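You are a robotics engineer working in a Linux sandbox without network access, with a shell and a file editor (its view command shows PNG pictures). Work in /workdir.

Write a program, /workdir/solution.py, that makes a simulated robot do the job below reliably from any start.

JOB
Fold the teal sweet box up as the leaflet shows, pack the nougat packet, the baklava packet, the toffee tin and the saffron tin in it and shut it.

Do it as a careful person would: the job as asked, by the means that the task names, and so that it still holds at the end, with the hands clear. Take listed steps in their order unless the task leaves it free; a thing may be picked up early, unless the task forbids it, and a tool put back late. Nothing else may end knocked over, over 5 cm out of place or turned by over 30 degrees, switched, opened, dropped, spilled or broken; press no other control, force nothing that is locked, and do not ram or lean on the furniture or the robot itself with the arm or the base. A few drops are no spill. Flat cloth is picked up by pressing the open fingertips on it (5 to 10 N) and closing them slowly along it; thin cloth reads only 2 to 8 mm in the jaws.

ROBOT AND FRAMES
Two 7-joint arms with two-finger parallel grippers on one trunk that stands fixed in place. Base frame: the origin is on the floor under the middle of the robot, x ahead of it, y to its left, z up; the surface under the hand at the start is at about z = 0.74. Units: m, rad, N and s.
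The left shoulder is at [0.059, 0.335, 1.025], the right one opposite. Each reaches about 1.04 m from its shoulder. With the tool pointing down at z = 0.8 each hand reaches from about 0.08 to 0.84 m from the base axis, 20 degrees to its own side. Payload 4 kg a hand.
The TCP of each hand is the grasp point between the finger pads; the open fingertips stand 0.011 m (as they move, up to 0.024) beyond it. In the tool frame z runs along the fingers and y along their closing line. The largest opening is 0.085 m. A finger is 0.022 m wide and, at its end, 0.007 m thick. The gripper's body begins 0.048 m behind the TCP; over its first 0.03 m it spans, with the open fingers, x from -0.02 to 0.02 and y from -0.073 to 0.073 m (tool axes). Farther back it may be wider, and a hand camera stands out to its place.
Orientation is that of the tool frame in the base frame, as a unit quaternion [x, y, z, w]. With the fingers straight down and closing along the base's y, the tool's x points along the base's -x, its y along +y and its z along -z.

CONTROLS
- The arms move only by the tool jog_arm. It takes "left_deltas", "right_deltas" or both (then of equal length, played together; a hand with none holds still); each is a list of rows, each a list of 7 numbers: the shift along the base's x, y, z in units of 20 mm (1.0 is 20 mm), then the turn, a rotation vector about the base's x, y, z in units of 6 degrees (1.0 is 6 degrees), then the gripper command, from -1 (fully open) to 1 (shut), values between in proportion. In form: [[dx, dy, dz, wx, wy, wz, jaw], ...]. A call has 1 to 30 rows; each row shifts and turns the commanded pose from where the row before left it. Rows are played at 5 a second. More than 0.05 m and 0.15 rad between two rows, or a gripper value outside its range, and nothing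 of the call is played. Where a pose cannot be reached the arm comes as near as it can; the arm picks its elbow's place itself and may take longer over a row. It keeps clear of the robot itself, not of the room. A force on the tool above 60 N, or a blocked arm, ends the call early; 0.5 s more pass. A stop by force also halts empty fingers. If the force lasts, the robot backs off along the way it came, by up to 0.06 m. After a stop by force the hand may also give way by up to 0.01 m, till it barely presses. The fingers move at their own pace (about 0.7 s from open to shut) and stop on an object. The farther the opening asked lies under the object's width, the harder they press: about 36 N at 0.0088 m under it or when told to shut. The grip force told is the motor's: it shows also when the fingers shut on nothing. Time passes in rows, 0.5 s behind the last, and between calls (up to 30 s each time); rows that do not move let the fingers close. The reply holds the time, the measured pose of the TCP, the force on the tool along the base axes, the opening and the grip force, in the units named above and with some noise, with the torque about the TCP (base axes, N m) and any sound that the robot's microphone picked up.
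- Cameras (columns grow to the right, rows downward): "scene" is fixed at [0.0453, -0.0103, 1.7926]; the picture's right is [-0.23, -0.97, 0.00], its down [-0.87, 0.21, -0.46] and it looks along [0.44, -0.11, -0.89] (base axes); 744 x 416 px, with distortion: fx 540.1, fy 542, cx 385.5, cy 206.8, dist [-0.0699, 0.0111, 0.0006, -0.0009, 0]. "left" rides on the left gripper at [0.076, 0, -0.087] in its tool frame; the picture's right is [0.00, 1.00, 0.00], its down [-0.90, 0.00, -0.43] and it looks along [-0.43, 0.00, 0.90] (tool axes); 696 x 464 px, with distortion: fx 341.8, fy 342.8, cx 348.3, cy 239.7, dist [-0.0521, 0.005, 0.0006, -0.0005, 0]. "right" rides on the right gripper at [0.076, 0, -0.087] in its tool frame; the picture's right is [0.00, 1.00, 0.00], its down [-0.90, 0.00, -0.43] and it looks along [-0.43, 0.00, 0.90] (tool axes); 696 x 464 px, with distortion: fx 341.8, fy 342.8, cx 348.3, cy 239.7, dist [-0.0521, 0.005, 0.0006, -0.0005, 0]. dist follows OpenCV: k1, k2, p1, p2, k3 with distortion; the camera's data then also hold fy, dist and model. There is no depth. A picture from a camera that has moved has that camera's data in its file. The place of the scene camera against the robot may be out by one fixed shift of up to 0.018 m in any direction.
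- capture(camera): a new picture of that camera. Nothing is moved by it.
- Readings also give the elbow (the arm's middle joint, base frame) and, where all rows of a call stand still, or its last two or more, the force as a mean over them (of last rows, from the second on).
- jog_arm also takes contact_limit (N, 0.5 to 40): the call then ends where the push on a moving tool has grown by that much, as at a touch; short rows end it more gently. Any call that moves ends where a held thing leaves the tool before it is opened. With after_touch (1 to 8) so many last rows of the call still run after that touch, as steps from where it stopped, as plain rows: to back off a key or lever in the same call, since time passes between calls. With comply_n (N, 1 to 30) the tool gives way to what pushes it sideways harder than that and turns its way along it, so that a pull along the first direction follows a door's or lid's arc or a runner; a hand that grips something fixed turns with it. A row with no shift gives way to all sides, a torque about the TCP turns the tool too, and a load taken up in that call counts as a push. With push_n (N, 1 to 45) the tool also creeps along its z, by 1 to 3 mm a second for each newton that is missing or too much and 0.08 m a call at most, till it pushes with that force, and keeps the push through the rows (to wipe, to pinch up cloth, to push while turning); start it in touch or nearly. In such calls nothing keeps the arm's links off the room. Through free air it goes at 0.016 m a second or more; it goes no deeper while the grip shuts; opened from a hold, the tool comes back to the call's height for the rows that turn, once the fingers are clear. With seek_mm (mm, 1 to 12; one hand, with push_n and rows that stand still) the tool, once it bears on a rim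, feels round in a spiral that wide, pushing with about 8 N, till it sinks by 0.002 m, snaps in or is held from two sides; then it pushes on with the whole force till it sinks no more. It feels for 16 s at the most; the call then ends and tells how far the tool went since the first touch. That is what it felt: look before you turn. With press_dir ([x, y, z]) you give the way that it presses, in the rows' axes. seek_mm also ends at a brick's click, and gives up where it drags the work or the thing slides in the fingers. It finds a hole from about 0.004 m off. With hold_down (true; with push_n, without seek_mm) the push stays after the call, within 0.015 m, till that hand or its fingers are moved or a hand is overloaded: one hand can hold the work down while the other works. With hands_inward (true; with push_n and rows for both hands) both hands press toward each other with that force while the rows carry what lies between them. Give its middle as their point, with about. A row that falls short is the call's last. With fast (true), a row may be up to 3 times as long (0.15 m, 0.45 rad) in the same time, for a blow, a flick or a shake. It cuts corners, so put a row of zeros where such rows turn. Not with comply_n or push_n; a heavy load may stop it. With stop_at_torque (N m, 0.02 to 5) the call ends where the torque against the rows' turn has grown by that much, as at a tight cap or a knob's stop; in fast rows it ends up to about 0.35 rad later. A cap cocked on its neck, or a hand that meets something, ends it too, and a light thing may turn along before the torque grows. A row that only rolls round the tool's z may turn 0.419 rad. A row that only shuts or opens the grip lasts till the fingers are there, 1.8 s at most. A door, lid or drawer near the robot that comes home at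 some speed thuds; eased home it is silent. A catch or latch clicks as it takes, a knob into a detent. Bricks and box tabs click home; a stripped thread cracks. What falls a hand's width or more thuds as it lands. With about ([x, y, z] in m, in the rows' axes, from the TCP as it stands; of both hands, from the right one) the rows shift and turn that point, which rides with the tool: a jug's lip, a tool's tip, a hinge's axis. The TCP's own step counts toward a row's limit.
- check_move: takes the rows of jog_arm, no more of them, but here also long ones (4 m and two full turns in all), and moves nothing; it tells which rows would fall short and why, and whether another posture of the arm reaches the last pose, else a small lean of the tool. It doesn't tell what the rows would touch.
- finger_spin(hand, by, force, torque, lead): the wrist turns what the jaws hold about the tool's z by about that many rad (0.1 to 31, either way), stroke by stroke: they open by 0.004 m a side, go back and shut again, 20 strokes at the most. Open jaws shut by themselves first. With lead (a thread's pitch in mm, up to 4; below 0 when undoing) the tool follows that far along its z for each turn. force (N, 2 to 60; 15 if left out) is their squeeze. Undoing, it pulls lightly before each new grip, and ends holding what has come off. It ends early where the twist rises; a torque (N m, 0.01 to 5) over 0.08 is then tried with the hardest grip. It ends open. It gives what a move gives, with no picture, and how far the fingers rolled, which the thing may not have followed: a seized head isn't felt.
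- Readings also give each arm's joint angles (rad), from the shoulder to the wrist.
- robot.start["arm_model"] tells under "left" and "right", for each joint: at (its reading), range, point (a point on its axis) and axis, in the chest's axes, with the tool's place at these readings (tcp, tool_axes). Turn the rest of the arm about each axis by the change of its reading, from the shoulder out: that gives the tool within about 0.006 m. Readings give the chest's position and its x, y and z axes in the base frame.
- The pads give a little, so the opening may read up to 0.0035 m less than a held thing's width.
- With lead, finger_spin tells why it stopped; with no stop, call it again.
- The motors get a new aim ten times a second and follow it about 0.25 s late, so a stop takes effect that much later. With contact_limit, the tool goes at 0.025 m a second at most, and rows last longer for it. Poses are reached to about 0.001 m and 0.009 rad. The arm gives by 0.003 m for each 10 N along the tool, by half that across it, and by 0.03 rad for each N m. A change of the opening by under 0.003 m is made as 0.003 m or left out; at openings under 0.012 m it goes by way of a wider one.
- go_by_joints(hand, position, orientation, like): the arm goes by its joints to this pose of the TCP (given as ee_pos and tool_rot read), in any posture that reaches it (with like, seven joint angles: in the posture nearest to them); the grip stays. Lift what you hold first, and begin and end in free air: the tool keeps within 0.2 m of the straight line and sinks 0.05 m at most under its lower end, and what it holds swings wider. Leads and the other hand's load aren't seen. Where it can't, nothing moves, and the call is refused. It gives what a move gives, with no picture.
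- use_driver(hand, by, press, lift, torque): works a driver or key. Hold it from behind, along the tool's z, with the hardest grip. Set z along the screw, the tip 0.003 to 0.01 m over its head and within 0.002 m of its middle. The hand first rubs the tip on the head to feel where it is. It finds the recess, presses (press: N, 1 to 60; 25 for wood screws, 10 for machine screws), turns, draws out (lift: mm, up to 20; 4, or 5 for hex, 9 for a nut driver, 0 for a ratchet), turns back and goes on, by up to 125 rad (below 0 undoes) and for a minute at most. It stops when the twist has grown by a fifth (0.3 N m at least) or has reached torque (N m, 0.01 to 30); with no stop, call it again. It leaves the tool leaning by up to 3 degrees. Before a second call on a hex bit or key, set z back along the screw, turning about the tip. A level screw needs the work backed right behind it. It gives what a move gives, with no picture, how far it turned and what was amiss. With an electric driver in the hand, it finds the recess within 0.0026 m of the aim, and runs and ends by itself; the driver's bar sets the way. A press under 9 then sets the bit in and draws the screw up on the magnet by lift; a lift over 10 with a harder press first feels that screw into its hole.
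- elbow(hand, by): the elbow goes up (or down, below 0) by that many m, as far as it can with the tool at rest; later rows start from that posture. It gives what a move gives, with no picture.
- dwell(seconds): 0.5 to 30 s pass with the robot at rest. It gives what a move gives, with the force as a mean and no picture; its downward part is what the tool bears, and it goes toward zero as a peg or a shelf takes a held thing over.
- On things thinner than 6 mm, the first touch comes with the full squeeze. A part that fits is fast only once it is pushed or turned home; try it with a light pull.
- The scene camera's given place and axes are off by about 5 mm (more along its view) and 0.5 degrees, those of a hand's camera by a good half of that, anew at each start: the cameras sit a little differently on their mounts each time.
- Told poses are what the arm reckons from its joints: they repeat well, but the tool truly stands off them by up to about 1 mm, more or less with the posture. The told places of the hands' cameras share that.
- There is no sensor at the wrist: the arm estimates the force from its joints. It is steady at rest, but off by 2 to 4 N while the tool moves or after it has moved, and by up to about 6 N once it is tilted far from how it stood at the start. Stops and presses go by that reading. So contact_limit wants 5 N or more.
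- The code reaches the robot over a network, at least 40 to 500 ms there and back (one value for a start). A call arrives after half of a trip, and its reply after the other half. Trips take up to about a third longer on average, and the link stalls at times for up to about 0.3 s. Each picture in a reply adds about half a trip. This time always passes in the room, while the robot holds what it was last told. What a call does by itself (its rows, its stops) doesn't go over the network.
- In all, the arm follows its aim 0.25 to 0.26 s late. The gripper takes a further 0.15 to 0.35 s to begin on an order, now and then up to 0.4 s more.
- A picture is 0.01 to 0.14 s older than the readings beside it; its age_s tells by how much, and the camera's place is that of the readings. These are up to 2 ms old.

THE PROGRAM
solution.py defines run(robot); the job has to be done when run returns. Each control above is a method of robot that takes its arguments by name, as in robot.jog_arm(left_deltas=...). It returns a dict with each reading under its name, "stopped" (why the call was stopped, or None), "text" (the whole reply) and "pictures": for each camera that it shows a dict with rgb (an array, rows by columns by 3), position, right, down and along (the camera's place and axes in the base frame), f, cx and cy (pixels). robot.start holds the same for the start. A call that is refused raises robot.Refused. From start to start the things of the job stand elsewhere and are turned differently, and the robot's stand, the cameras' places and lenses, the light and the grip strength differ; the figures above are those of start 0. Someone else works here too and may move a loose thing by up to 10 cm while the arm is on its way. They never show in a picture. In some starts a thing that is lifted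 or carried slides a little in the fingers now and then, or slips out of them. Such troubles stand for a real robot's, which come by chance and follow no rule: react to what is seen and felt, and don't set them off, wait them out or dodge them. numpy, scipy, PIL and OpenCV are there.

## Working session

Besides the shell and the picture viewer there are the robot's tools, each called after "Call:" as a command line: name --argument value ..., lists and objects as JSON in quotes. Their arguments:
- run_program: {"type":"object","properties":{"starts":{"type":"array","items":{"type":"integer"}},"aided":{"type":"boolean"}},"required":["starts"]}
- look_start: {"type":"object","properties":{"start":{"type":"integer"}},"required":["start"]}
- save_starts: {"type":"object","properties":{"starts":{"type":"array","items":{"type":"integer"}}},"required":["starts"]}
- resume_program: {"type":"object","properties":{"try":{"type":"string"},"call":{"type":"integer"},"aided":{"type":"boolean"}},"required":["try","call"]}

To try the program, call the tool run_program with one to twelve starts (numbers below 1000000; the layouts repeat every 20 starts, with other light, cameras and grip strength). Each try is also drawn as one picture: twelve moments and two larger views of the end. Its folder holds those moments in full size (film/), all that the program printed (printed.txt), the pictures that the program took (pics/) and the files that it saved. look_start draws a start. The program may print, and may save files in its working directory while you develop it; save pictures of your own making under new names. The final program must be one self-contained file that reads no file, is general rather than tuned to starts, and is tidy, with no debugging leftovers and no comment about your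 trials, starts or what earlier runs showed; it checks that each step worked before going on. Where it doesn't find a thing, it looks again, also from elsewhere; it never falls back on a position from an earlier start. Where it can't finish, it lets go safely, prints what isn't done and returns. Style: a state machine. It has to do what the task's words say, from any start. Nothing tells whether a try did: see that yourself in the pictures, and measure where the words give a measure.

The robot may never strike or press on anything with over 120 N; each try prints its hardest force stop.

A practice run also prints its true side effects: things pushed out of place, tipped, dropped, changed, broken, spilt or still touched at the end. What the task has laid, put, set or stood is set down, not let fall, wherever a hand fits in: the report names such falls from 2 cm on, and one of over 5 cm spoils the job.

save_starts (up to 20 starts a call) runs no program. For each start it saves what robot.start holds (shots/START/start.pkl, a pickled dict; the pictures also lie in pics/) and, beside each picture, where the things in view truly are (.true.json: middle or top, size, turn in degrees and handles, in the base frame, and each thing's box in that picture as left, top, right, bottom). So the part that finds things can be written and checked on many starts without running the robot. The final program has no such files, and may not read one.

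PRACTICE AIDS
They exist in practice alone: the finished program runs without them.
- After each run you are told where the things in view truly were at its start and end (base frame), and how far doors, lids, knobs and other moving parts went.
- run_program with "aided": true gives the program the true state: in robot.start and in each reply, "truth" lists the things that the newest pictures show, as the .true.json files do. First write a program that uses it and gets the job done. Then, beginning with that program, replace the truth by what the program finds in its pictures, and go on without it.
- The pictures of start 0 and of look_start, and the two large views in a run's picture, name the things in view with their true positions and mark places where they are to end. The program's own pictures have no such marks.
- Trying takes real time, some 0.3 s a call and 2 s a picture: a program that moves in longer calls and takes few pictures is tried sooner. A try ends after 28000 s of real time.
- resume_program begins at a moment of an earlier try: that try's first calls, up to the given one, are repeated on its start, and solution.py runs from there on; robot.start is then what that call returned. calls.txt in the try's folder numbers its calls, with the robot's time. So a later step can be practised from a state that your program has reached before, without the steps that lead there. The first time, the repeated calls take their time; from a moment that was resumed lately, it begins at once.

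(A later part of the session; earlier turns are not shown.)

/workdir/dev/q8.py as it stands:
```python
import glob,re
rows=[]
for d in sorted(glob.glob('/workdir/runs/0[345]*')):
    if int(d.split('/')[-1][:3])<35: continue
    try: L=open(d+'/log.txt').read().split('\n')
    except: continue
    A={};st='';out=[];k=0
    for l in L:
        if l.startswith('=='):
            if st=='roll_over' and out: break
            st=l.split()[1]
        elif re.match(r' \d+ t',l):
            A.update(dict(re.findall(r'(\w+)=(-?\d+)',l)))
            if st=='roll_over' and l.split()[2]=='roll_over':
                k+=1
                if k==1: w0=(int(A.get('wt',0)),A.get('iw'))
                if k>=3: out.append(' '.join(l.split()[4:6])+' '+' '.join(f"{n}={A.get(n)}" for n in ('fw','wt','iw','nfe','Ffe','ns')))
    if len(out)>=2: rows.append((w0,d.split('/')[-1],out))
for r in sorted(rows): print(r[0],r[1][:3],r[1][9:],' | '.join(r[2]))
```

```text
truly, at the end (base frame, m): teal sweet box middle [0.508, 0.047, 0.745], turned -179.0 degrees; teal sweet box inside top [0.508, 0.045, 0.747], turned -179.0 degrees; teal sweet box wall top middle [0.507, 0.135, 0.794], turned to 89.6 degrees (shut 90.0, open 0.0); teal sweet box front wall middle [0.507, 0.139, 0.77], turned to 89.4 degrees (shut 90.0, open 0.0); teal sweet box inner wall middle [0.507, 0.132, 0.77], turned to 89.6 degrees (shut 90.0, open 0.0); teal sweet box lid flap middle [0.507, 0.127, 0.77], turned to 85.9 degrees (shut 90.0, open 0.0); teal sweet box back wall middle [0.51, -0.046, 0.77], turned to 87.4 degrees (shut 90.0, open 0.0); teal sweet box left back ear middle [0.579, -0.041, 0.77], turned to 89.5 degrees (shut 90.0, open 0.0); teal sweet box lid middle [0.509, 0.04, 0.792], turned to 93.8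 degrees (shut 90.0, open 0.0); teal sweet box left side middle [0.605, 0.048, 0.77], turned to 89.4 degrees (shut 90.0, open 0.0); teal sweet box left lid wing middle [0.601, 0.044, 0.773], turned to 87.8 degrees (shut 90.0, open 0.0); grey work mat middle [0.507, -0.013, 0.742], turned -89.0 degrees; teal sweet box right lid wing middle [0.416, 0.041, 0.773], turned to 87.8 degrees (shut 90.0, open 0.0); teal sweet box right side middle [0.412, 0.046, 0.77], turned to 89.4 degrees (shut 90.0, open 0.0); box leaflet middle [0.816, 0.012, 0.873], turned -85.0 degrees
truly, parts that move: teal sweet box right lid wing turns from 90 (shut) to 0 (open) degrees: 0 at the start, 0 to 90.4 on the way, 87.8 at the end; teal sweet box lid turns from 90 (shut) to 0 (open) degrees: 0 at the start, -1 to 93.8 on the way, 93.8 at the end; teal sweet box right back ear turns from 90 (shut) to 0 (open) degrees: 0 at the start, 0 to 172 on the way, 89.3 at the end; teal sweet box right front ear turns from 90 (shut) to 0 (open) degrees: -0 at the start, -0 to 170 on the way, 89.6 at the end; teal sweet box back wall turns from 90 (shut) to 0 (open) degrees: -0 at the start, -0.5 to 90.5 on the way, 87.4 at the end; teal sweet box front wall turns from 90 (shut) to 0 (open) degrees: -0 at the start, -0 to 91.2 on the way, 89.4 at the end; teal sweet box wall top turns from 90 (shut) to 0 (open) degrees: -0 at the start, -0 to 91 on the way, 89.6 at the end; teal sweet box inner wall turns from 90 (shut) to 0 (open) degrees: 0 at the start, 0 to 120.7 on the way, 89.6 at the end

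start 1008: the program ran to its end; ended at 455 s after 304 calls; force stops 0; side effects: none; picture: runs/055_start1008/film.png
truly, at the start (base frame, m): teal sweet box middle [0.565, -0.034, 0.745], turned -180.0 degrees; nougat packet middle [0.457, 0.372, 0.75], turned -128.0 degrees; teal sweet box inside top [0.565, -0.035, 0.747], turned -180.0 degrees; baklava packet middle [0.681, -0.492, 0.753], turned -10.0 degrees; toffee tin middle [0.676, 0.264, 0.753], turned -12.0 degrees; saffron tin middle [0.577, -0.496, 0.752], turned 167.0 degrees; teal sweet box right lid wing middle [0.455, -0.263, 0.745], turned to 0.0 degrees (shut 90.0, open 0.0); teal sweet box lid middle [0.566, -0.26, 0.745], turned to 0.0 degrees (shut 90.0, open 0.0); teal sweet box inner wall middle [0.564, 0.136, 0.745], turned to 0.0 degrees (shut 90.0, open 0.0); teal sweet box right back ear middle [0.445, -0.149, 0.745], turned to 0.0 degrees (shut 90.0, open 0.0); teal sweet box wall top middle [0.564, 0.11, 0.745], turned to -0.0 degrees (shut 90.0, open 0.0); teal sweet box lid flap middle [0.566, -0.366, 0.745], turned to 0.0 degrees (shut 90.0, open 0.0); teal sweet box front wall middle [0.564, 0.082, 0.745], turned to -0.0 degrees (shut 90.0, open 0.0); teal sweet box right front ear middle [0.444, 0.083, 0.745], turned to -0.0 degrees (shut 90.0, open 0.0); teal sweet box back wall middle [0.565, -0.149, 0.745], turned to -0.0 degrees (shut 90.0, open 0.0); teal sweet box left lid wing middle [0.676, -0.263, 0.745], turned to 0.0 degrees (shut 90.0, open 0.0)
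truly, at the end (base frame, m): teal sweet box middle [0.568, -0.034, 0.745], turned 179.0 degrees; teal sweet box inside top [0.568, -0.036, 0.747], turned 179.0 degrees; teal sweet box wall top middle [0.569, 0.054, 0.794], turned to 89.1 degrees (shut 90.0, open 0.0); teal sweet box front wall middle [0.569, 0.058, 0.77], turned to 89.4 degrees (shut 90.0, open 0.0); teal sweet box inner wall middle [0.569, 0.051, 0.77], turned to 90.1 degrees (shut 90.0, open 0.0); teal sweet box lid flap middle [0.569, 0.046, 0.771], turned to 86.1 degrees (shut 90.0, open 0.0); teal sweet box back wall middle [0.567, -0.127, 0.77], turned to 87.4 degrees (shut 90.0, open 0.0); teal sweet box left back ear middle [0.637, -0.124, 0.77], turned to 89.5 degrees (shut 90.0, open 0.0); teal sweet box lid middle [0.568, -0.041, 0.792], turned to 93.6 degrees (shut 90.0, open 0.0); teal sweet box left side middle [0.665, -0.035, 0.77], turned to 89.3 degrees (shut 90.0, open 0.0); teal sweet box left lid wing middle [0.661, -0.04, 0.773], turned to 87.7 degrees (shut 90.0, open 0.0); grey work mat middle [0.565, -0.093, 0.742], turned -90.0 degrees; teal sweet box right lid wing middle [0.475, -0.037, 0.773], turned to 87.7 degrees (shut 90.0, open 0.0); teal sweet box right side middle [0.471, -0.033, 0.77], turned to 89.4 degrees (shut 90.0, open 0.0); box leaflet middle [0.863, -0.064, 0.873], turned -93.0 degrees
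truly, parts that move: teal sweet box right lid wing turns from 90 (shut) to 0 (open) degrees: 0 at the start, 0 to 89.8 on the way, 87.7 at the end; teal sweet box lid turns from 90 (shut) to 0 (open) degrees: 0 at the start, -1.1 to 93.6 on the way, 93.6 at the end; teal sweet box inner wall turns from 90 (shut) to 0 (open) degrees: 0 at the start, 0 to 121.5 on the way, 90.1 at the end; teal sweet box right back ear turns from 90 (shut) to 0 (open) degrees: 0 at the start, 0 to 172 on the way, 89.3 at the end; teal sweet box wall top turns from 90 (shut) to 0 (open) degrees: -0 at the start, -0 to 90.6 on the way, 89.1 at the end; teal sweet box lid flap turns from 90 (shut) to 0 (open) degrees: 0 at the start, 0 to 98.8 on the way, 86.1 at the end; teal sweet box front wall turns from 90 (shut) to 0 (open) degrees: -0 at the start, -0 to 92.6 on the way, 89.4 at the end; teal sweet box right front ear turns from 90 (shut) to 0 (open) degrees: -0 at the start, -0 to 169.9 on the way, 89.6 at the end

start 1010: the program ran to its end; ended at 445 s after 294 calls; force stops 0; side effects: none; picture: runs/055_start1010/film.png
truly, at the start (base frame, m): teal sweet box middle [0.586, 0.065, 0.745], turned 180.0 degrees; nougat packet middle [0.724, 0.292, 0.754], turned 70.0 degrees; teal sweet box inside top [0.586, 0.063, 0.747], turned 180.0 degrees; baklava packet middle [0.45, -0.348, 0.754], turned -30.0 degrees; toffee tin middle [0.534, 0.408, 0.752], turned -78.0 degrees; saffron tin middle [0.719, -0.307, 0.753], turned -47.0 degrees; teal sweet box right front ear middle [0.466, 0.183, 0.745], turned to -0.0 degrees (shut 90.0, open 0.0); teal sweet box front wall middle [0.587, 0.181, 0.745], turned to -0.0 degrees (shut 90.0, open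 0.0); teal sweet box wall top middle [0.587, 0.208, 0.745], turned to -0.0 degrees (shut 90.0, open 0.0); teal sweet box inner wall middle [0.587, 0.235, 0.745], turned to 0.0 degrees (shut 90.0, open 0.0); teal sweet box right side middle [0.466, 0.065, 0.745], turned to 0.0 degrees (shut 90.0, open 0.0); teal sweet box right lid wing middle [0.475, -0.164, 0.745], turned to 0.0 degrees (shut 90.0, open 0.0); teal sweet box right back ear middle [0.465, -0.05, 0.745], turned to 0.0 degrees (shut 90.0, open 0.0); teal sweet box left front ear middle [0.707, 0.182, 0.745], turned to -0.0 degrees (shut 90.0, open 0.0); teal sweet box lid middle [0.585, -0.161, 0.745], turned to 0.0 degrees (shut 90.0, open 0.0); grey work mat middle [0.586, 0.005, 0.742], turned -90.0 degrees
truly, at the end (base frame, m): teal sweet box middle [0.588, 0.064, 0.745], turned 179.0 degrees; teal sweet box inside top [0.588, 0.062, 0.747], turned 179.0 degrees; teal sweet box wall top middle [0.59, 0.152, 0.794], turned to 89.1 degrees (shut 90.0, open 0.0); teal sweet box front wall middle [0.59, 0.156, 0.77], turned to 89.4 degrees (shut 90.0, open 0.0); teal sweet box inner wall middle [0.59, 0.148, 0.77], turned to 90.0 degrees (shut 90.0, open 0.0); teal sweet box lid flap middle [0.59, 0.144, 0.77], turned to 85.9 degrees (shut 90.0, open 0.0); teal sweet box back wall middle [0.586, -0.029, 0.77], turned to 87.4 degrees (shut 90.0, open 0.0); teal sweet box left back ear middle [0.655, -0.026, 0.77], turned to 89.5 degrees (shut 90.0, open 0.0); teal sweet box lid middle [0.588, 0.057, 0.792], turned to 93.8 degrees (shut 90.0, open 0.0); teal sweet box left side middle [0.684, 0.061, 0.77], turned to 89.4 degrees (shut 90.0, open 0.0); teal sweet box left lid wing middle [0.68, 0.057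, 0.773], turned to 87.8 degrees (shut 90.0, open 0.0); grey work mat middle [0.586, 0.005, 0.742], turned -90.0 degrees; teal sweet box right lid wing middle [0.495, 0.062, 0.773], turned to 87.8 degrees (shut 90.0, open 0.0); teal sweet box right side middle [0.491, 0.066, 0.77], turned to 89.4 degrees (shut 90.0, open 0.0); box leaflet middle [0.903, 0.023, 0.873], turned -95.0 degrees
truly, parts that move: teal sweet box right front ear turns from 90 (shut) to 0 (open) degrees: -0 at the start, -0 to 172 on the way, 89.6 at the end; teal sweet box front wall turns from 90 (shut) to 0 (open) degrees: -0 at the start, -0 to 90.6 on the way, 89.4 at the end; teal sweet box wall top turns from 90 (shut) to 0 (open) degrees: -0 at the start, -0 to 93.8 on the way, 89.1 at the end; teal sweet box inner wall turns from 90 (shut) to 0 (open) degrees: 0 at the start, 0 to 109.2 on the way, 90 at the end; teal sweet box right side turns from 90 (shut) to 0 (open) degrees: 0 at the start, 0 to 89.8 on the way, 89.4 at the end; teal sweet box right lid wing turns from 90 (shut) to 0 (open) degrees: 0 at the start, 0 to 90 on the way, 87.8 at the end; teal sweet box right back ear turns from 90 (shut) to 0 (open) degrees: 0 at the start, 0 to 172 on the way, 89.3 at the end; teal sweet box left front ear turns from 90 (shut) to 0 (open) degrees: -0 at the start, -0 to 165.3 on the way, 89.6 at the end

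start 1011: the program ran to its end; ended at 518 s after 304 calls; force stops 0; side effects: none; picture: runs/055_start1011/film.png
truly, at the start (base frame, m): teal sweet box middle [0.561, 0.018, 0.745], turned 179.0 degrees; nougat packet middle [0.39, 0.239, 0.754], turned 97.0 degrees; teal sweet box inside top [0.561, 0.017, 0.747], turned 179.0 degrees; baklava packet middle [0.397, -0.344, 0.754], turned -140.0 degrees; toffee tin middle [0.631, 0.359, 0.752], turned 131.0 degrees; saffron tin middle [0.579, -0.454, 0.752], turned 153.0 degrees; teal sweet box lid flap middle [0.556, -0.314, 0.745], turned to 0.0 degrees (shut 90.0, open 0.0); teal sweet box wall top middle [0.563, 0.161, 0.745], turned to -0.0 degrees (shut 90.0, open 0.0); teal sweet box inner wall middle [0.563, 0.188, 0.745], turned to 0.0 degrees (shut 90.0, open 0.0); teal sweet box front wall middle [0.562, 0.134, 0.745], turned to -0.0 degrees (shut 90.0, open 0.0); teal sweet box lid middle [0.558, -0.208, 0.745], turned to 0.0 degrees (shut 90.0, open 0.0); teal sweet box right front ear middle [0.442, 0.137, 0.745], turned to -0.0 degrees (shut 90.0, open 0.0); teal sweet box left lid wing middle [0.668, -0.213, 0.745], turned to 0.0 degrees (shut 90.0, open 0.0); teal sweet box right lid wing middle [0.447, -0.21, 0.745], turned to 0.0 degrees (shut 90.0, open 0.0); teal sweet box right side middle [0.44, 0.02, 0.745], turned to 0.0 degrees (shut 90.0, open 0.0); teal sweet box left front ear middle [0.683, 0.134, 0.745], turned to -0.0 degrees (shut 90.0, open 0.0)
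truly, at the end (base frame, m): teal sweet box middle [0.563, 0.021, 0.745], turned 179.0 degrees; teal sweet box wall top middle [0.564, 0.11, 0.794], turned to 88.7 degrees (shut 90.0, open 0.0); teal sweet box front wall middle [0.564, 0.113, 0.77], turned to 89.4 degrees (shut 90.0, open 0.0); teal sweet box inner wall middle [0.564, 0.106, 0.77], turned to 90.5 degrees (shut 90.0, open 0.0); teal sweet box lid flap middle [0.564, 0.102, 0.771], turned to 86.1 degrees (shut 90.0, open 0.0); teal sweet box back wall middle [0.562, -0.071, 0.77], turned to 87.4 degrees (shut 90.0, open 0.0); teal sweet box left back ear middle [0.632, -0.068, 0.77], turned to 89.5 degrees (shut 90.0, open 0.0); teal sweet box lid middle [0.563, 0.014, 0.792], turned to 93.5 degrees (shut 90.0, open 0.0); grey work mat middle [0.56, -0.042, 0.742], turned -91.0 degrees; teal sweet box left side middle [0.66, 0.02, 0.77], turned to 89.3 degrees (shut 90.0, open 0.0); teal sweet box left lid wing middle [0.656, 0.016, 0.773], turned to 87.7 degrees (shut 90.0, open 0.0); teal sweet box right lid wing middle [0.47, 0.018, 0.773], turned to 87.7 degrees (shut 90.0, open 0.0); teal sweet box right side middle [0.466, 0.022, 0.77], turned to 89.4 degrees (shut 90.0, open 0.0); box leaflet middle [0.87, -0.026, 0.873], turned -91.0 degrees
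truly, parts that move: teal sweet box lid flap turns from 90 (shut) to 0 (open) degrees: 0 at the start, 0 to 100.6 on the way, 86.1 at the end; teal sweet box wall top turns from 90 (shut) to 0 (open) degrees: -0 at the start, -0 to 90.1 on the way, 88.7 at the end; teal sweet box inner wall turns from 90 (shut) to 0 (open) degrees: 0 at the start, 0 to 121.4 on the way, 90.5 at the end; teal sweet box front wall turns from 90 (shut) to 0 (open) degrees: -0 at the start, -0 to 91.6 on the way, 89.4 at the end; teal sweet box lid turns from 90 (shut) to 0 (open) degrees: 0 at the start, -3.2 to 93.5 on the way, 93.5 at the end; teal sweet box right front ear turns from 90 (shut) to 0 (open) degrees: -0 at the start, -0 to 170.9 on the way, 89.6 at the end; teal sweet box left lid wing turns from 90 (shut) to 0 (open) degrees: 0 at the start, 0 to 87.7 on the way, 87.7 at the end; teal sweet box right lid wing turns from 90 (shut) to 0 (open) degrees: 0 at the start, 0 to 90.1 on the way, 87.7 at the end

start 1012: the program ran to its end; ended at 529 s after 300 calls; force stops 0; side effects: none; picture: runs/055_start1012/film.png
truly, at the start (base frame, m): teal sweet box middle [0.604, -0.018, 0.745], turned 179.0 degrees; nougat packet middle [0.676, 0.24, 0.754], turned -173.0 degrees; teal sweet box inside top [0.604, -0.02, 0.747], turned 179.0 degrees; baklava packet middle [0.442, -0.459, 0.754], turned 76.0 degrees; toffee tin middle [0.686, 0.327, 0.752], turned 65.0 degrees; saffron tin middle [0.727, -0.403, 0.753], turned -64.0 degrees; teal sweet box right front ear middle [0.485, 0.101, 0.745], turned to -0.0 degrees (shut 90.0, open 0.0); teal sweet box inner wall middle [0.606, 0.152, 0.745], turned to 0.0 degrees (shut 90.0, open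 0.0); teal sweet box wall top middle [0.606, 0.125, 0.745], turned to -0.0 degrees (shut 90.0, open 0.0); teal sweet box front wall middle [0.605, 0.097, 0.745], turned to -0.0 degrees (shut 90.0, open 0.0); teal sweet box right side middle [0.483, -0.016, 0.745], turned to 0.0 degrees (shut 90.0, open 0.0); teal sweet box left front ear middle [0.726, 0.097, 0.745], turned to -0.0 degrees (shut 90.0, open 0.0); teal sweet box right lid wing middle [0.489, -0.246, 0.745], turned to 0.0 degrees (shut 90.0, open 0.0); teal sweet box lid middle [0.6, -0.245, 0.745], turned to 0.0 degrees (shut 90.0, open 0.0); teal sweet box right back ear middle [0.481, -0.132, 0.745], turned to 0.0 degrees (shut 90.0, open 0.0); grey work mat middle [0.603, -0.078, 0.742], turned -91.0 degrees
truly, at the end (base frame, m): teal sweet box middle [0.604, -0.017, 0.745], turned 178.0 degrees; teal sweet box inside top [0.604, -0.019, 0.747], turned 178.0 degrees; teal sweet box wall top middle [0.607, 0.072, 0.794], turned to 89.3 degrees (shut 90.0, open 0.0); teal sweet box front wall middle [0.607, 0.075, 0.77], turned to 89.4 degrees (shut 90.0, open 0.0); teal sweet box inner wall middle [0.607, 0.068, 0.77], turned to 89.8 degrees (shut 90.0, open 0.0); teal sweet box lid flap middle [0.607, 0.063, 0.771], turned to 86.2 degrees (shut 90.0, open 0.0); teal sweet box back wall middle [0.601, -0.11, 0.77], turned to 87.4 degrees (shut 90.0, open 0.0); teal sweet box left back ear middle [0.671, -0.108, 0.77], turned to 89.5 degrees (shut 90.0, open 0.0); teal sweet box lid middle [0.604, -0.024, 0.792], turned to 93.5 degrees (shut 90.0, open 0.0); teal sweet box left side middle [0.701, -0.02, 0.77], turned to 89.3 degrees (shut 90.0, open 0.0); teal sweet box left lid wing middle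 [0.697, -0.024, 0.773], turned to 87.7 degrees (shut 90.0, open 0.0); grey work mat middle [0.602, -0.078, 0.742], turned -91.0 degrees; teal sweet box right lid wing middle [0.511, -0.018, 0.773], turned to 87.7 degrees (shut 90.0, open 0.0); teal sweet box right side middle [0.507, -0.014, 0.77], turned to 89.3 degrees (shut 90.0, open 0.0); box leaflet middle [0.923, -0.082, 0.873], turned -94.0 degrees
truly, parts that move: teal sweet box right front ear turns from 90 (shut) to 0 (open) degrees: -0 at the start, -0 to 170.8 on the way, 89.6 at the end; teal sweet box inner wall turns from 90 (shut) to 0 (open) degrees: 0 at the start, 0 to 121.4 on the way, 89.8 at the end; teal sweet box wall top turns from 90 (shut) to 0 (open) degrees: -0 at the start, -0 to 90.7 on the way, 89.3 at the end; teal sweet box front wall turns from 90 (shut) to 0 (open) degrees: -0 at the start, -0 to 92 on the way, 89.4 at the end; teal sweet box right side turns from 90 (shut) to 0 (open) degrees: 0 at the start, 0 to 89.4 on the way, 89.3 at the end; teal sweet box left front ear turns from 90 (shut) to 0 (open) degrees: -0 at the start, -0 to 168.5 on the way, 89.6 at the end; teal sweet box right lid wing turns from 90 (shut) to 0 (open) degrees: 0 at the start, 0 to 89.9 on the way, 87.7 at the end; teal sweet box lid turns from 90 (shut) to 0 (open) degrees: 0 at the start, -1 to 93.5 on the way, 93.5 at the end

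start 1017: the program ran to its end; ended at 469 s after 328 calls; force stops 0; side effects: none; picture: runs/055_start1017/film.png
truly, at the start (base frame, m): teal sweet box middle [0.498, -0.003, 0.745], turned 177.0 degrees; nougat packet middle [0.568, 0.36, 0.752], turned -80.0 degrees; teal sweet box inside top [0.498, -0.004, 0.747], turned 177.0 degrees; baklava packet middle [0.602, -0.433, 0.754], turned -140.0 degrees; toffee tin middle [0.436, 0.307, 0.753], turned 52.0 degrees; saffron tin middle [0.394, -0.463, 0.752], turned 168.0 degrees; teal sweet box inner wall middle [0.506, 0.167, 0.745], turned to 0.0 degrees (shut 90.0, open 0.0); teal sweet box wall top middle [0.505, 0.14, 0.745], turned to -0.0 degrees (shut 90.0, open 0.0); teal sweet box front wall middle [0.503, 0.113, 0.745], turned to -0.0 degrees (shut 90.0, open 0.0); teal sweet box left front ear middle [0.624, 0.109, 0.745], turned to -0.0 degrees (shut 90.0, open 0.0); teal sweet box right front ear middle [0.383, 0.12, 0.745], turned to -0.0 degrees (shut 90.0, open 0.0); teal sweet box right lid wing middle [0.377, -0.227, 0.745], turned to 0.0 degrees (shut 90.0, open 0.0); teal sweet box right back ear middle [0.373, -0.112, 0.745], turned to 0.0 degrees (shut 90.0, open 0.0); teal sweet box back wall middle [0.493, -0.118, 0.745], turned to -0.0 degrees (shut 90.0, open 0.0); teal sweet box lid middle [0.488, -0.229, 0.745], turned to 0.0 degrees (shut 90.0, open 0.0); teal sweet box left side middle [0.619, -0.008, 0.745], turned to 0.0 degrees (shut 90.0, open 0.0)
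truly, at the end (base frame, m): teal sweet box middle [0.496, -0.003, 0.745], turned 178.0 degrees; teal sweet box inside top [0.496, -0.004, 0.747], turned 178.0 degrees; teal sweet box wall top middle [0.499, 0.086, 0.793], turned to 91.3 degrees (shut 90.0, open 0.0); teal sweet box front wall middle [0.499, 0.089, 0.77], turned to 89.4 degrees (shut 90.0, open 0.0); teal sweet box inner wall middle [0.499, 0.082, 0.77], turned to 87.9 degrees (shut 90.0, open 0.0); teal sweet box lid flap middle [0.499, 0.077, 0.77], turned to 86.0 degrees (shut 90.0, open 0.0); teal sweet box back wall middle [0.493, -0.095, 0.77], turned to 87.4 degrees (shut 90.0, open 0.0); teal sweet box left back ear middle [0.563, -0.094, 0.77], turned to 89.4 degrees (shut 90.0, open 0.0); teal sweet box lid middle [0.496, -0.01, 0.792], turned to 93.7 degrees (shut 90.0, open 0.0); teal sweet box left side middle [0.593, -0.006, 0.77], turned to 89.4 degrees (shut 90.0, open 0.0); teal sweet box left lid wing middle [0.589, -0.01, 0.773], turned to 87.7 degrees (shut 90.0, open 0.0); grey work mat middle [0.495, -0.062, 0.742], turned -93.0 degrees; teal sweet box right lid wing middle [0.403, -0.004, 0.773], turned to 87.7 degrees (shut 90.0, open 0.0); teal sweet box right side middle [0.399, 0.001, 0.77], turned to 89.4 degrees (shut 90.0, open 0.0); box leaflet middle [0.821, -0.047, 0.873], turned -94.0 degrees
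truly, parts that move: teal sweet box inner wall turns from 90 (shut) to 0 (open) degrees: 0 at the start, 0 to 108.9 on the way, 87.9 at the end; teal sweet box wall top turns from 90 (shut) to 0 (open) degrees: -0 at the start, -0 to 115.8 on the way, 91.3 at the end; teal sweet box front wall turns from 90 (shut) to 0 (open) degrees: -0 at the start, -0 to 90.6 on the way, 89.4 at the end; teal sweet box left front ear turns from 90 (shut) to 0 (open) degrees: -0 at the start, -0 to 168.4 on the way, 89.6 at the end; teal sweet box right front ear turns from 90 (shut) to 0 (open) degrees: -0 at the start, -0 to 170.8 on the way, 89.6 at the end; teal sweet box right lid wing turns from 90 (shut) to 0 (open) degrees: 0 at the start, 0 to 90 on the way, 87.7 at the end; teal sweet box right back ear turns from 90 (shut) to 0 (open) degrees: 0 at the start, 0 to 172 on the way, 89.4 at the end; teal sweet box back wall turns from 90 (shut) to 0 (open) degrees: -0 at the start, -0.6 to 90.5 on the way, 87.4 at the end

start 1019: the program ran to its end; ended at 434 s after 296 calls; force stops 0; side effects: none; picture: runs/055_start1019/film.png
truly, at the start (base frame, m): teal sweet box middle [0.559, -0.014, 0.745], turned -179.0 degrees; nougat packet middle [0.409, 0.192, 0.754], turned 167.0 degrees; teal sweet box inside top [0.559, -0.016, 0.747], turned -179.0 degrees; baklava packet middle [0.658, -0.493, 0.752], turned -65.0 degrees; toffee tin middle [0.439, 0.324, 0.752], turned 132.0 degrees; saffron tin middle [0.482, -0.533, 0.749], turned -57.0 degrees; teal sweet box front wall middle [0.557, 0.102, 0.745], turned to -0.0 degrees (shut 90.0, open 0.0); teal sweet box wall top middle [0.557, 0.129, 0.745], turned to -0.0 degrees (shut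 90.0, open 0.0); teal sweet box inner wall middle [0.556, 0.156, 0.745], turned to 0.0 degrees (shut 90.0, open 0.0); teal sweet box right front ear middle [0.437, 0.101, 0.745], turned to -0.0 degrees (shut 90.0, open 0.0); teal sweet box left front ear middle [0.678, 0.106, 0.745], turned to -0.0 degrees (shut 90.0, open 0.0); teal sweet box right side middle [0.439, -0.016, 0.745], turned to 0.0 degrees (shut 90.0, open 0.0); teal sweet box left side middle [0.68, -0.012, 0.745], turned to 0.0 degrees (shut 90.0, open 0.0); grey work mat middle [0.56, -0.074, 0.742], turned -89.0 degrees; teal sweet box right lid wing middle [0.453, -0.245, 0.745], turned to 0.0 degrees (shut 90.0, open 0.0); teal sweet box lid flap middle [0.565, -0.346, 0.745], turned to 0.0 degrees (shut 90.0, open 0.0)
truly, at the end (base frame, m): teal sweet box middle [0.563, -0.015, 0.745], turned -179.0 degrees; teal sweet box inside top [0.563, -0.017, 0.747], turned -179.0 degrees; teal sweet box wall top middle [0.562, 0.073, 0.794], turned to 82.4 degrees (shut 90.0, open 0.0); teal sweet box front wall middle [0.562, 0.077, 0.77], turned to 89.4 degrees (shut 90.0, open 0.0); teal sweet box inner wall middle [0.562, 0.069, 0.771], turned to 96.7 degrees (shut 90.0, open 0.0); teal sweet box lid flap middle [0.562, 0.066, 0.77], turned to 89.4 degrees (shut 90.0, open 0.0); teal sweet box back wall middle [0.564, -0.107, 0.77], turned to 90.3 degrees (shut 90.0, open 0.0); teal sweet box left back ear middle [0.634, -0.103, 0.77], turned to 89.8 degrees (shut 90.0, open 0.0); teal sweet box lid middle [0.563, -0.02, 0.792], turned to 90.9 degrees (shut 90.0, open 0.0); teal sweet box left lid wing middle [0.656, -0.016, 0.773], turned to 87.7 degrees (shut 90.0, open 0.0); teal sweet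 box left side middle [0.66, -0.014, 0.77], turned to 89.2 degrees (shut 90.0, open 0.0); grey work mat middle [0.56, -0.074, 0.742], turned -89.0 degrees; teal sweet box right lid wing middle [0.47, -0.018, 0.773], turned to 87.7 degrees (shut 90.0, open 0.0); teal sweet box right side middle [0.466, -0.016, 0.77], turned to 89.2 degrees (shut 90.0, open 0.0); box leaflet middle [0.876, -0.107, 0.873], turned -93.0 degrees
truly, parts that move: teal sweet box front wall turns from 90 (shut) to 0 (open) degrees: -0 at the start, -0 to 91 on the way, 89.4 at the end; teal sweet box wall top turns from 90 (shut) to 0 (open) degrees: -0 at the start, -0 to 82.5 on the way, 82.4 at the end; teal sweet box inner wall turns from 90 (shut) to 0 (open) degrees: 0 at the start, 0 to 112.7 on the way, 96.7 at the end; teal sweet box right front ear turns from 90 (shut) to 0 (open) degrees: -0 at the start, -0 to 171.4 on the way, 89.9 at the end; teal sweet box left front ear turns from 90 (shut) to 0 (open) degrees: -0 at the start, -0 to 167.8 on the way, 89.6 at the end; teal sweet box right side turns from 90 (shut) to 0 (open) degrees: 0 at the start, 0 to 89.2 on the way, 89.2 at the end; teal sweet box left side turns from 90 (shut) to 0 (open) degrees: 0 at the start, 0 to 90.2 on the way, 89.2 at the end; teal sweet box right lid wing turns from 90 (shut) to 0 (open) degrees: 0 at the start, 0 to 90.3 on the way, 87.7 at the end
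```

```bash
cd /workdir/dev; python3 sm.py 055 | grep -v "HELD\|changed by as much\|click, click"; python3 q8.py | grep " 055 " | cut -c1-20 | tr '\n' ' '; for d in ../runs/055*; do echo $d | sed 's/.*start//'; sed -n '/== roll_over/,/== lock/p' $d/log.txt | grep " press " | tail -1 | cut -c1-120; done
```

```text
## 055_start1002
    press_home 292 The box is folded, packed and shut.
    END ns=88 Fs=88 Ffe=91 nfe=90 wt=90 iw=89 fw=89 nbe=90 Fbe=90 nw=87 Fw=88 fl=86 bw=87 l=94
## 055_start1003
    press_home 294 The box is folded, packed and shut.
    END ns=89 Fs=89 Ffe=90 nfe=90 wt=90 iw=91 fw=89 nbe=90 Fbe=90 nw=88 Fw=88 fl=86 l=94 bw=87
## 055_start1008
    press_home 300 The box is folded, packed and shut.
    END ns=88 Fs=88 Ffe=90 nfe=90 wt=90 iw=91 fw=89 nbe=89 Fbe=89 nw=88 Fw=88 fl=86 l=94 bw=88
## 055_start1010
    press_home 290 The box is folded, packed and shut.
    END ns=88 Fs=88 Ffe=90 nfe=91 wt=89 iw=91 fw=89 nbe=89 Fbe=89 nw=87 Fw=88 fl=86 l=94 bw=88
## 055_start1011
    press_home 300 The box is folded, packed and shut.
    END ns=88 Fs=88 Ffe=90 nfe=90 wt=89 iw=91 fw=89 nbe=90 Fbe=90 nw=88 Fw=88 fl=86 l=94 bw=88
## 055_start1012
    far_side LOOK 33 ok=True q[119, 183] cpu0.09 at 607,-19,744,-1 err 4.5,-1.2,0.5,-1.0 Fs:68/62
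    press_home 296 The box is folded, packed and shut.
    END ns=88 Fs=89 Ffe=90 nfe=90 wt=89 iw=91 fw=89 nbe=90 Fbe=90 nw=88 Fw=88 fl=86 l=93 bw=88
## 055_start1013
    press_home 290 The box is folded, packed and shut.
    END ns=88 Fs=88 Ffe=90 nfe=91 wt=89 iw=90 fw=90 nbe=90 Fbe=89 nw=88 Fw=87 fl=86 bw=87 l=93
## 055_start1017
    pack 238 STOP stopped in row 1 (left hand): the held thing left the tool
    pack 239 Setback in packing the sweets: stopped in row 1 (left hand): the held thing left the tool
    pack 255 STOP stopped in row 7 (left hand): the held thing left the tool
    pack 256 Setback in packing the sweets: stopped in row 7 (left hand): the held thing left the tool
    press_home 324 The box is folded, packed and shut.
    END ns=89 Fs=88 Ffe=91 nfe=90 wt=91 iw=88 fw=89 nbe=89 Fbe=89 nw=87 Fw=88 fl=86 bw=88 l=94
## 055_start1019
    press_home 292 The box is folded, packed and shut.
    END ns=88 Fs=88 Ffe=90 nfe=90 wt=82 iw=97 fw=89 nbe=89 Fbe=89 nw=88 Fw=88 fl=89 l=91 bw=90
## 055_start63
    front_wall LOOK 74 ok=True q[147, 177] cpu0.13 at 463,33,744,0 err 1.8,-0.1,0.2,-0.2 fw:19/32 wt:35/12
    front_wall 71 Setback in creasing the front wall: the front wall didn't stay folded
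    front_wall LOOK 85 ok=True q[141, 167] cpu0.10 at 463,33,744,0 err 2.0,0.2,0.2,-0.2 fw:13/34 wt:37/11
    front_wall 82 Setback in creasing the front wall: the front wall didn't stay folded
    front_wall LOOK 89 ok=True q[274, 327] cpu0.12 at 463,33,744,0 err 1.6,-0.2,0.2,-0.1 fw:13/34 wt:36/11
    front_wall LOOK 96 ok=True q[126, 158] cpu0.10 at 463,34,744,0 err 2.0,0.8,0.2,-0.1 fw:10/35 wt:37/10 iw:43/36
    front_wall 93 Setback in creasing the front wall: the front wall didn't stay folded
    front_wall LOOK 100 ok=True q[261, 329] cpu0.10 at 462,33,744,0 err 1.4,0.1,0.2,0.1 fw:9/35 wt:37/10 iw:44/36
    front_wall LOOK 107 ok=True q[116, 147] cpu0.16 at 463,34,744,0 err 1.8,0.1,0.2,-0.1 fw:12/36 wt:36/10 iw:44/34
    front_wall 104 Setback in creasing the front wall: the front wall didn't stay folded
    front_wall LOOK 111 ok=True q[281, 333] cpu0.10 at 462,34,744,0 err 1.1,0.0,0.2,0.1 fw:10/36 wt:36/10 iw:44/34
    front_wall LOOK 118 ok=True q[131, 160] cpu0.15 at 462,36,744,0 err 1.3,1.3,0.2,0.5 fw:8/36 wt:37/10 iw:47/34
    front_wall 115 Setback in creasing the front wall: the front wall didn't stay folded
    front_wall LOOK 122 ok=True q[257, 338] cpu0.10 at 462,35,744,1 err 1.2,-0.1,0.2,0.0 fw:18/36 wt:34/10 iw:44/34
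    front_wall 119 Not done: creasing the front wall, rolling the front wall over the ears, locking the inner wall, folding the back ears in, folding the near 
    END ns=57 Fs=47 Ffe=86 nfe=89 wt=10 iw=34 fw=36
## 055_start74
    near_side LOOK 14 ok=True q[177, 191] cpu0.13 at 600,44,745,2 err -0.5,-3.5,1.6,0.2
    near_side LOOK 18 ok=True q[156, 160] cpu0.12 at 601,44,744,2 err -0.3,-3.6,0.1,0.1
    near_side LOOK 23 ok=True q[171, 176] cpu0.09 at 601,44,744,2 err -0.4,-3.3,0.1,0.0 ns:64/64
    far_side LOOK 27 ok=True q[169, 186] cpu0.10 at 602,44,744,2 err 0.9,-3.7,0.1,0.0
    far_side LOOK 33 ok=True q[147, 198] cpu0.16 at 602,44,744,2 err 1.3,-3.6,0.1,0.1 Fs:66/61
    front_ears LOOK 37 ok=True q[231, 272] cpu0.07 at 600,44,744,2 err -0.5,-3.4,0.1,0.1
    front_ears LOOK 42 ok=True q[268, 316] cpu0.17 at 601,44,744,2 err 0.5,-3.3,0.1,0.0 Ffe:85/86
    inner_wall LOOK 55 ok=True q[224, 250] cpu0.13 at 601,44,744,2 err 0.1,-3.3,0.1,0.2
    inner_wall LOOK 59 ok=True q[158, 173] cpu0.13 at 601,44,744,3 err 0.3,-3.5,0.1,0.3
    inner_wall LOOK 67 ok=True q[198, 260] cpu0.11 at 601,42,744,3 err 0.5,-5.2,0.1,0.4 wt:41/58 iw:24/6
    press_home 293 The box is folded, packed and shut.
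    END ns=89 Fs=90 Ffe=91 nfe=90 wt=93 iw=88 fw=90 nbe=90 Fbe=89 nw=88 Fw=87 fl=86 l=94 bw=88
## 055_start76
    far_side LOOK 33 ok=True q[107, 192, 107, 192] cpu0.73 at 591,0,745,-1 err 4.1,-2.7,1.4,-0.4 Fs:69/61
    press_home 300 The box is folded, packed and shut.
    END ns=89 Fs=89 Ffe=90 nfe=90 wt=88 iw=91 fw=89 nbe=90 Fbe=90 nw=88 Fw=88 fl=86 l=93 bw=88
1002
 94 t148 press l 36,52,42 d1,0,2 F0,0,8 wt=52 iw=63 ns=85
1003
 96 t156 press l 37,53,46 d2,-1,6 F-1,2,11 wt=36
1008
 102 t137 press l 36,52,46 d1,-1,6 F1,-1,9 
1010
 94 t127 press l 35,50,43 d0,0,3 F1,1,4 wt=69
1011
 102 t155 press l 36,55,47 d1,-2,7 F1,1,13 iw=75
1012
 98 t158 press l 36,53,46 d1,-1,6 F2,1,7 nfe=101
1013
 94 t142 press l 36,50,43 d1,0,3 F-3,0,5 wt=77 iw=31 ns=88
1017
 94 t119 press l 36,49,42 d1,0,2 F0,1,2 fw=89 wt=93
1019
 94 t122 press l 36,51,42 d1,0,2 F2,-1,5 wt=63 iw=50
63
74
 94 t139 press l 35,49,42 d0,-1,2 F0,1,5 fw=89 wt=94
76
 102 t170 press l 36,54,46 d1,-1,6 F-4,0,12 
```

```bash
cd /workdir/dev; wc -l f/*.py; cat mkf.sh; ls ../runs | tail -30
```

```text
   70 f/a_base.py
  223 f/b_arms.py
  350 f/c_box.py
   17 f/d2.py
  142 f/d_sweets.py
   17 f/drop.py
  779 f/e_job.py
   99 f/h.py
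    8 f/r.py
    8 f/r_pack60.py
    6 f/sab.py
   12 f/x1.py
   45 f/x2.py
 1776 total
#!/bin/bash
cd /workdir/dev/f; cat a_base.py b_arms.py c_box.py d_sweets.py e_job.py "$@" > /workdir/solution.py
046_start109
046_start110
046_start111
047_start105
052_start100
052_start1001
052_start1003
052_start1013
052_start1015
052_start1026
052_start1038
052_start104
052_start105
052_start1050
052_start107
052_start109
053_start1003
054_start1003
055_start1002
055_start1003
055_start1008
055_start1010
055_start1011
055_start1012
055_start1013
055_start1017
055_start1019
055_start63
055_start74
055_start76
```

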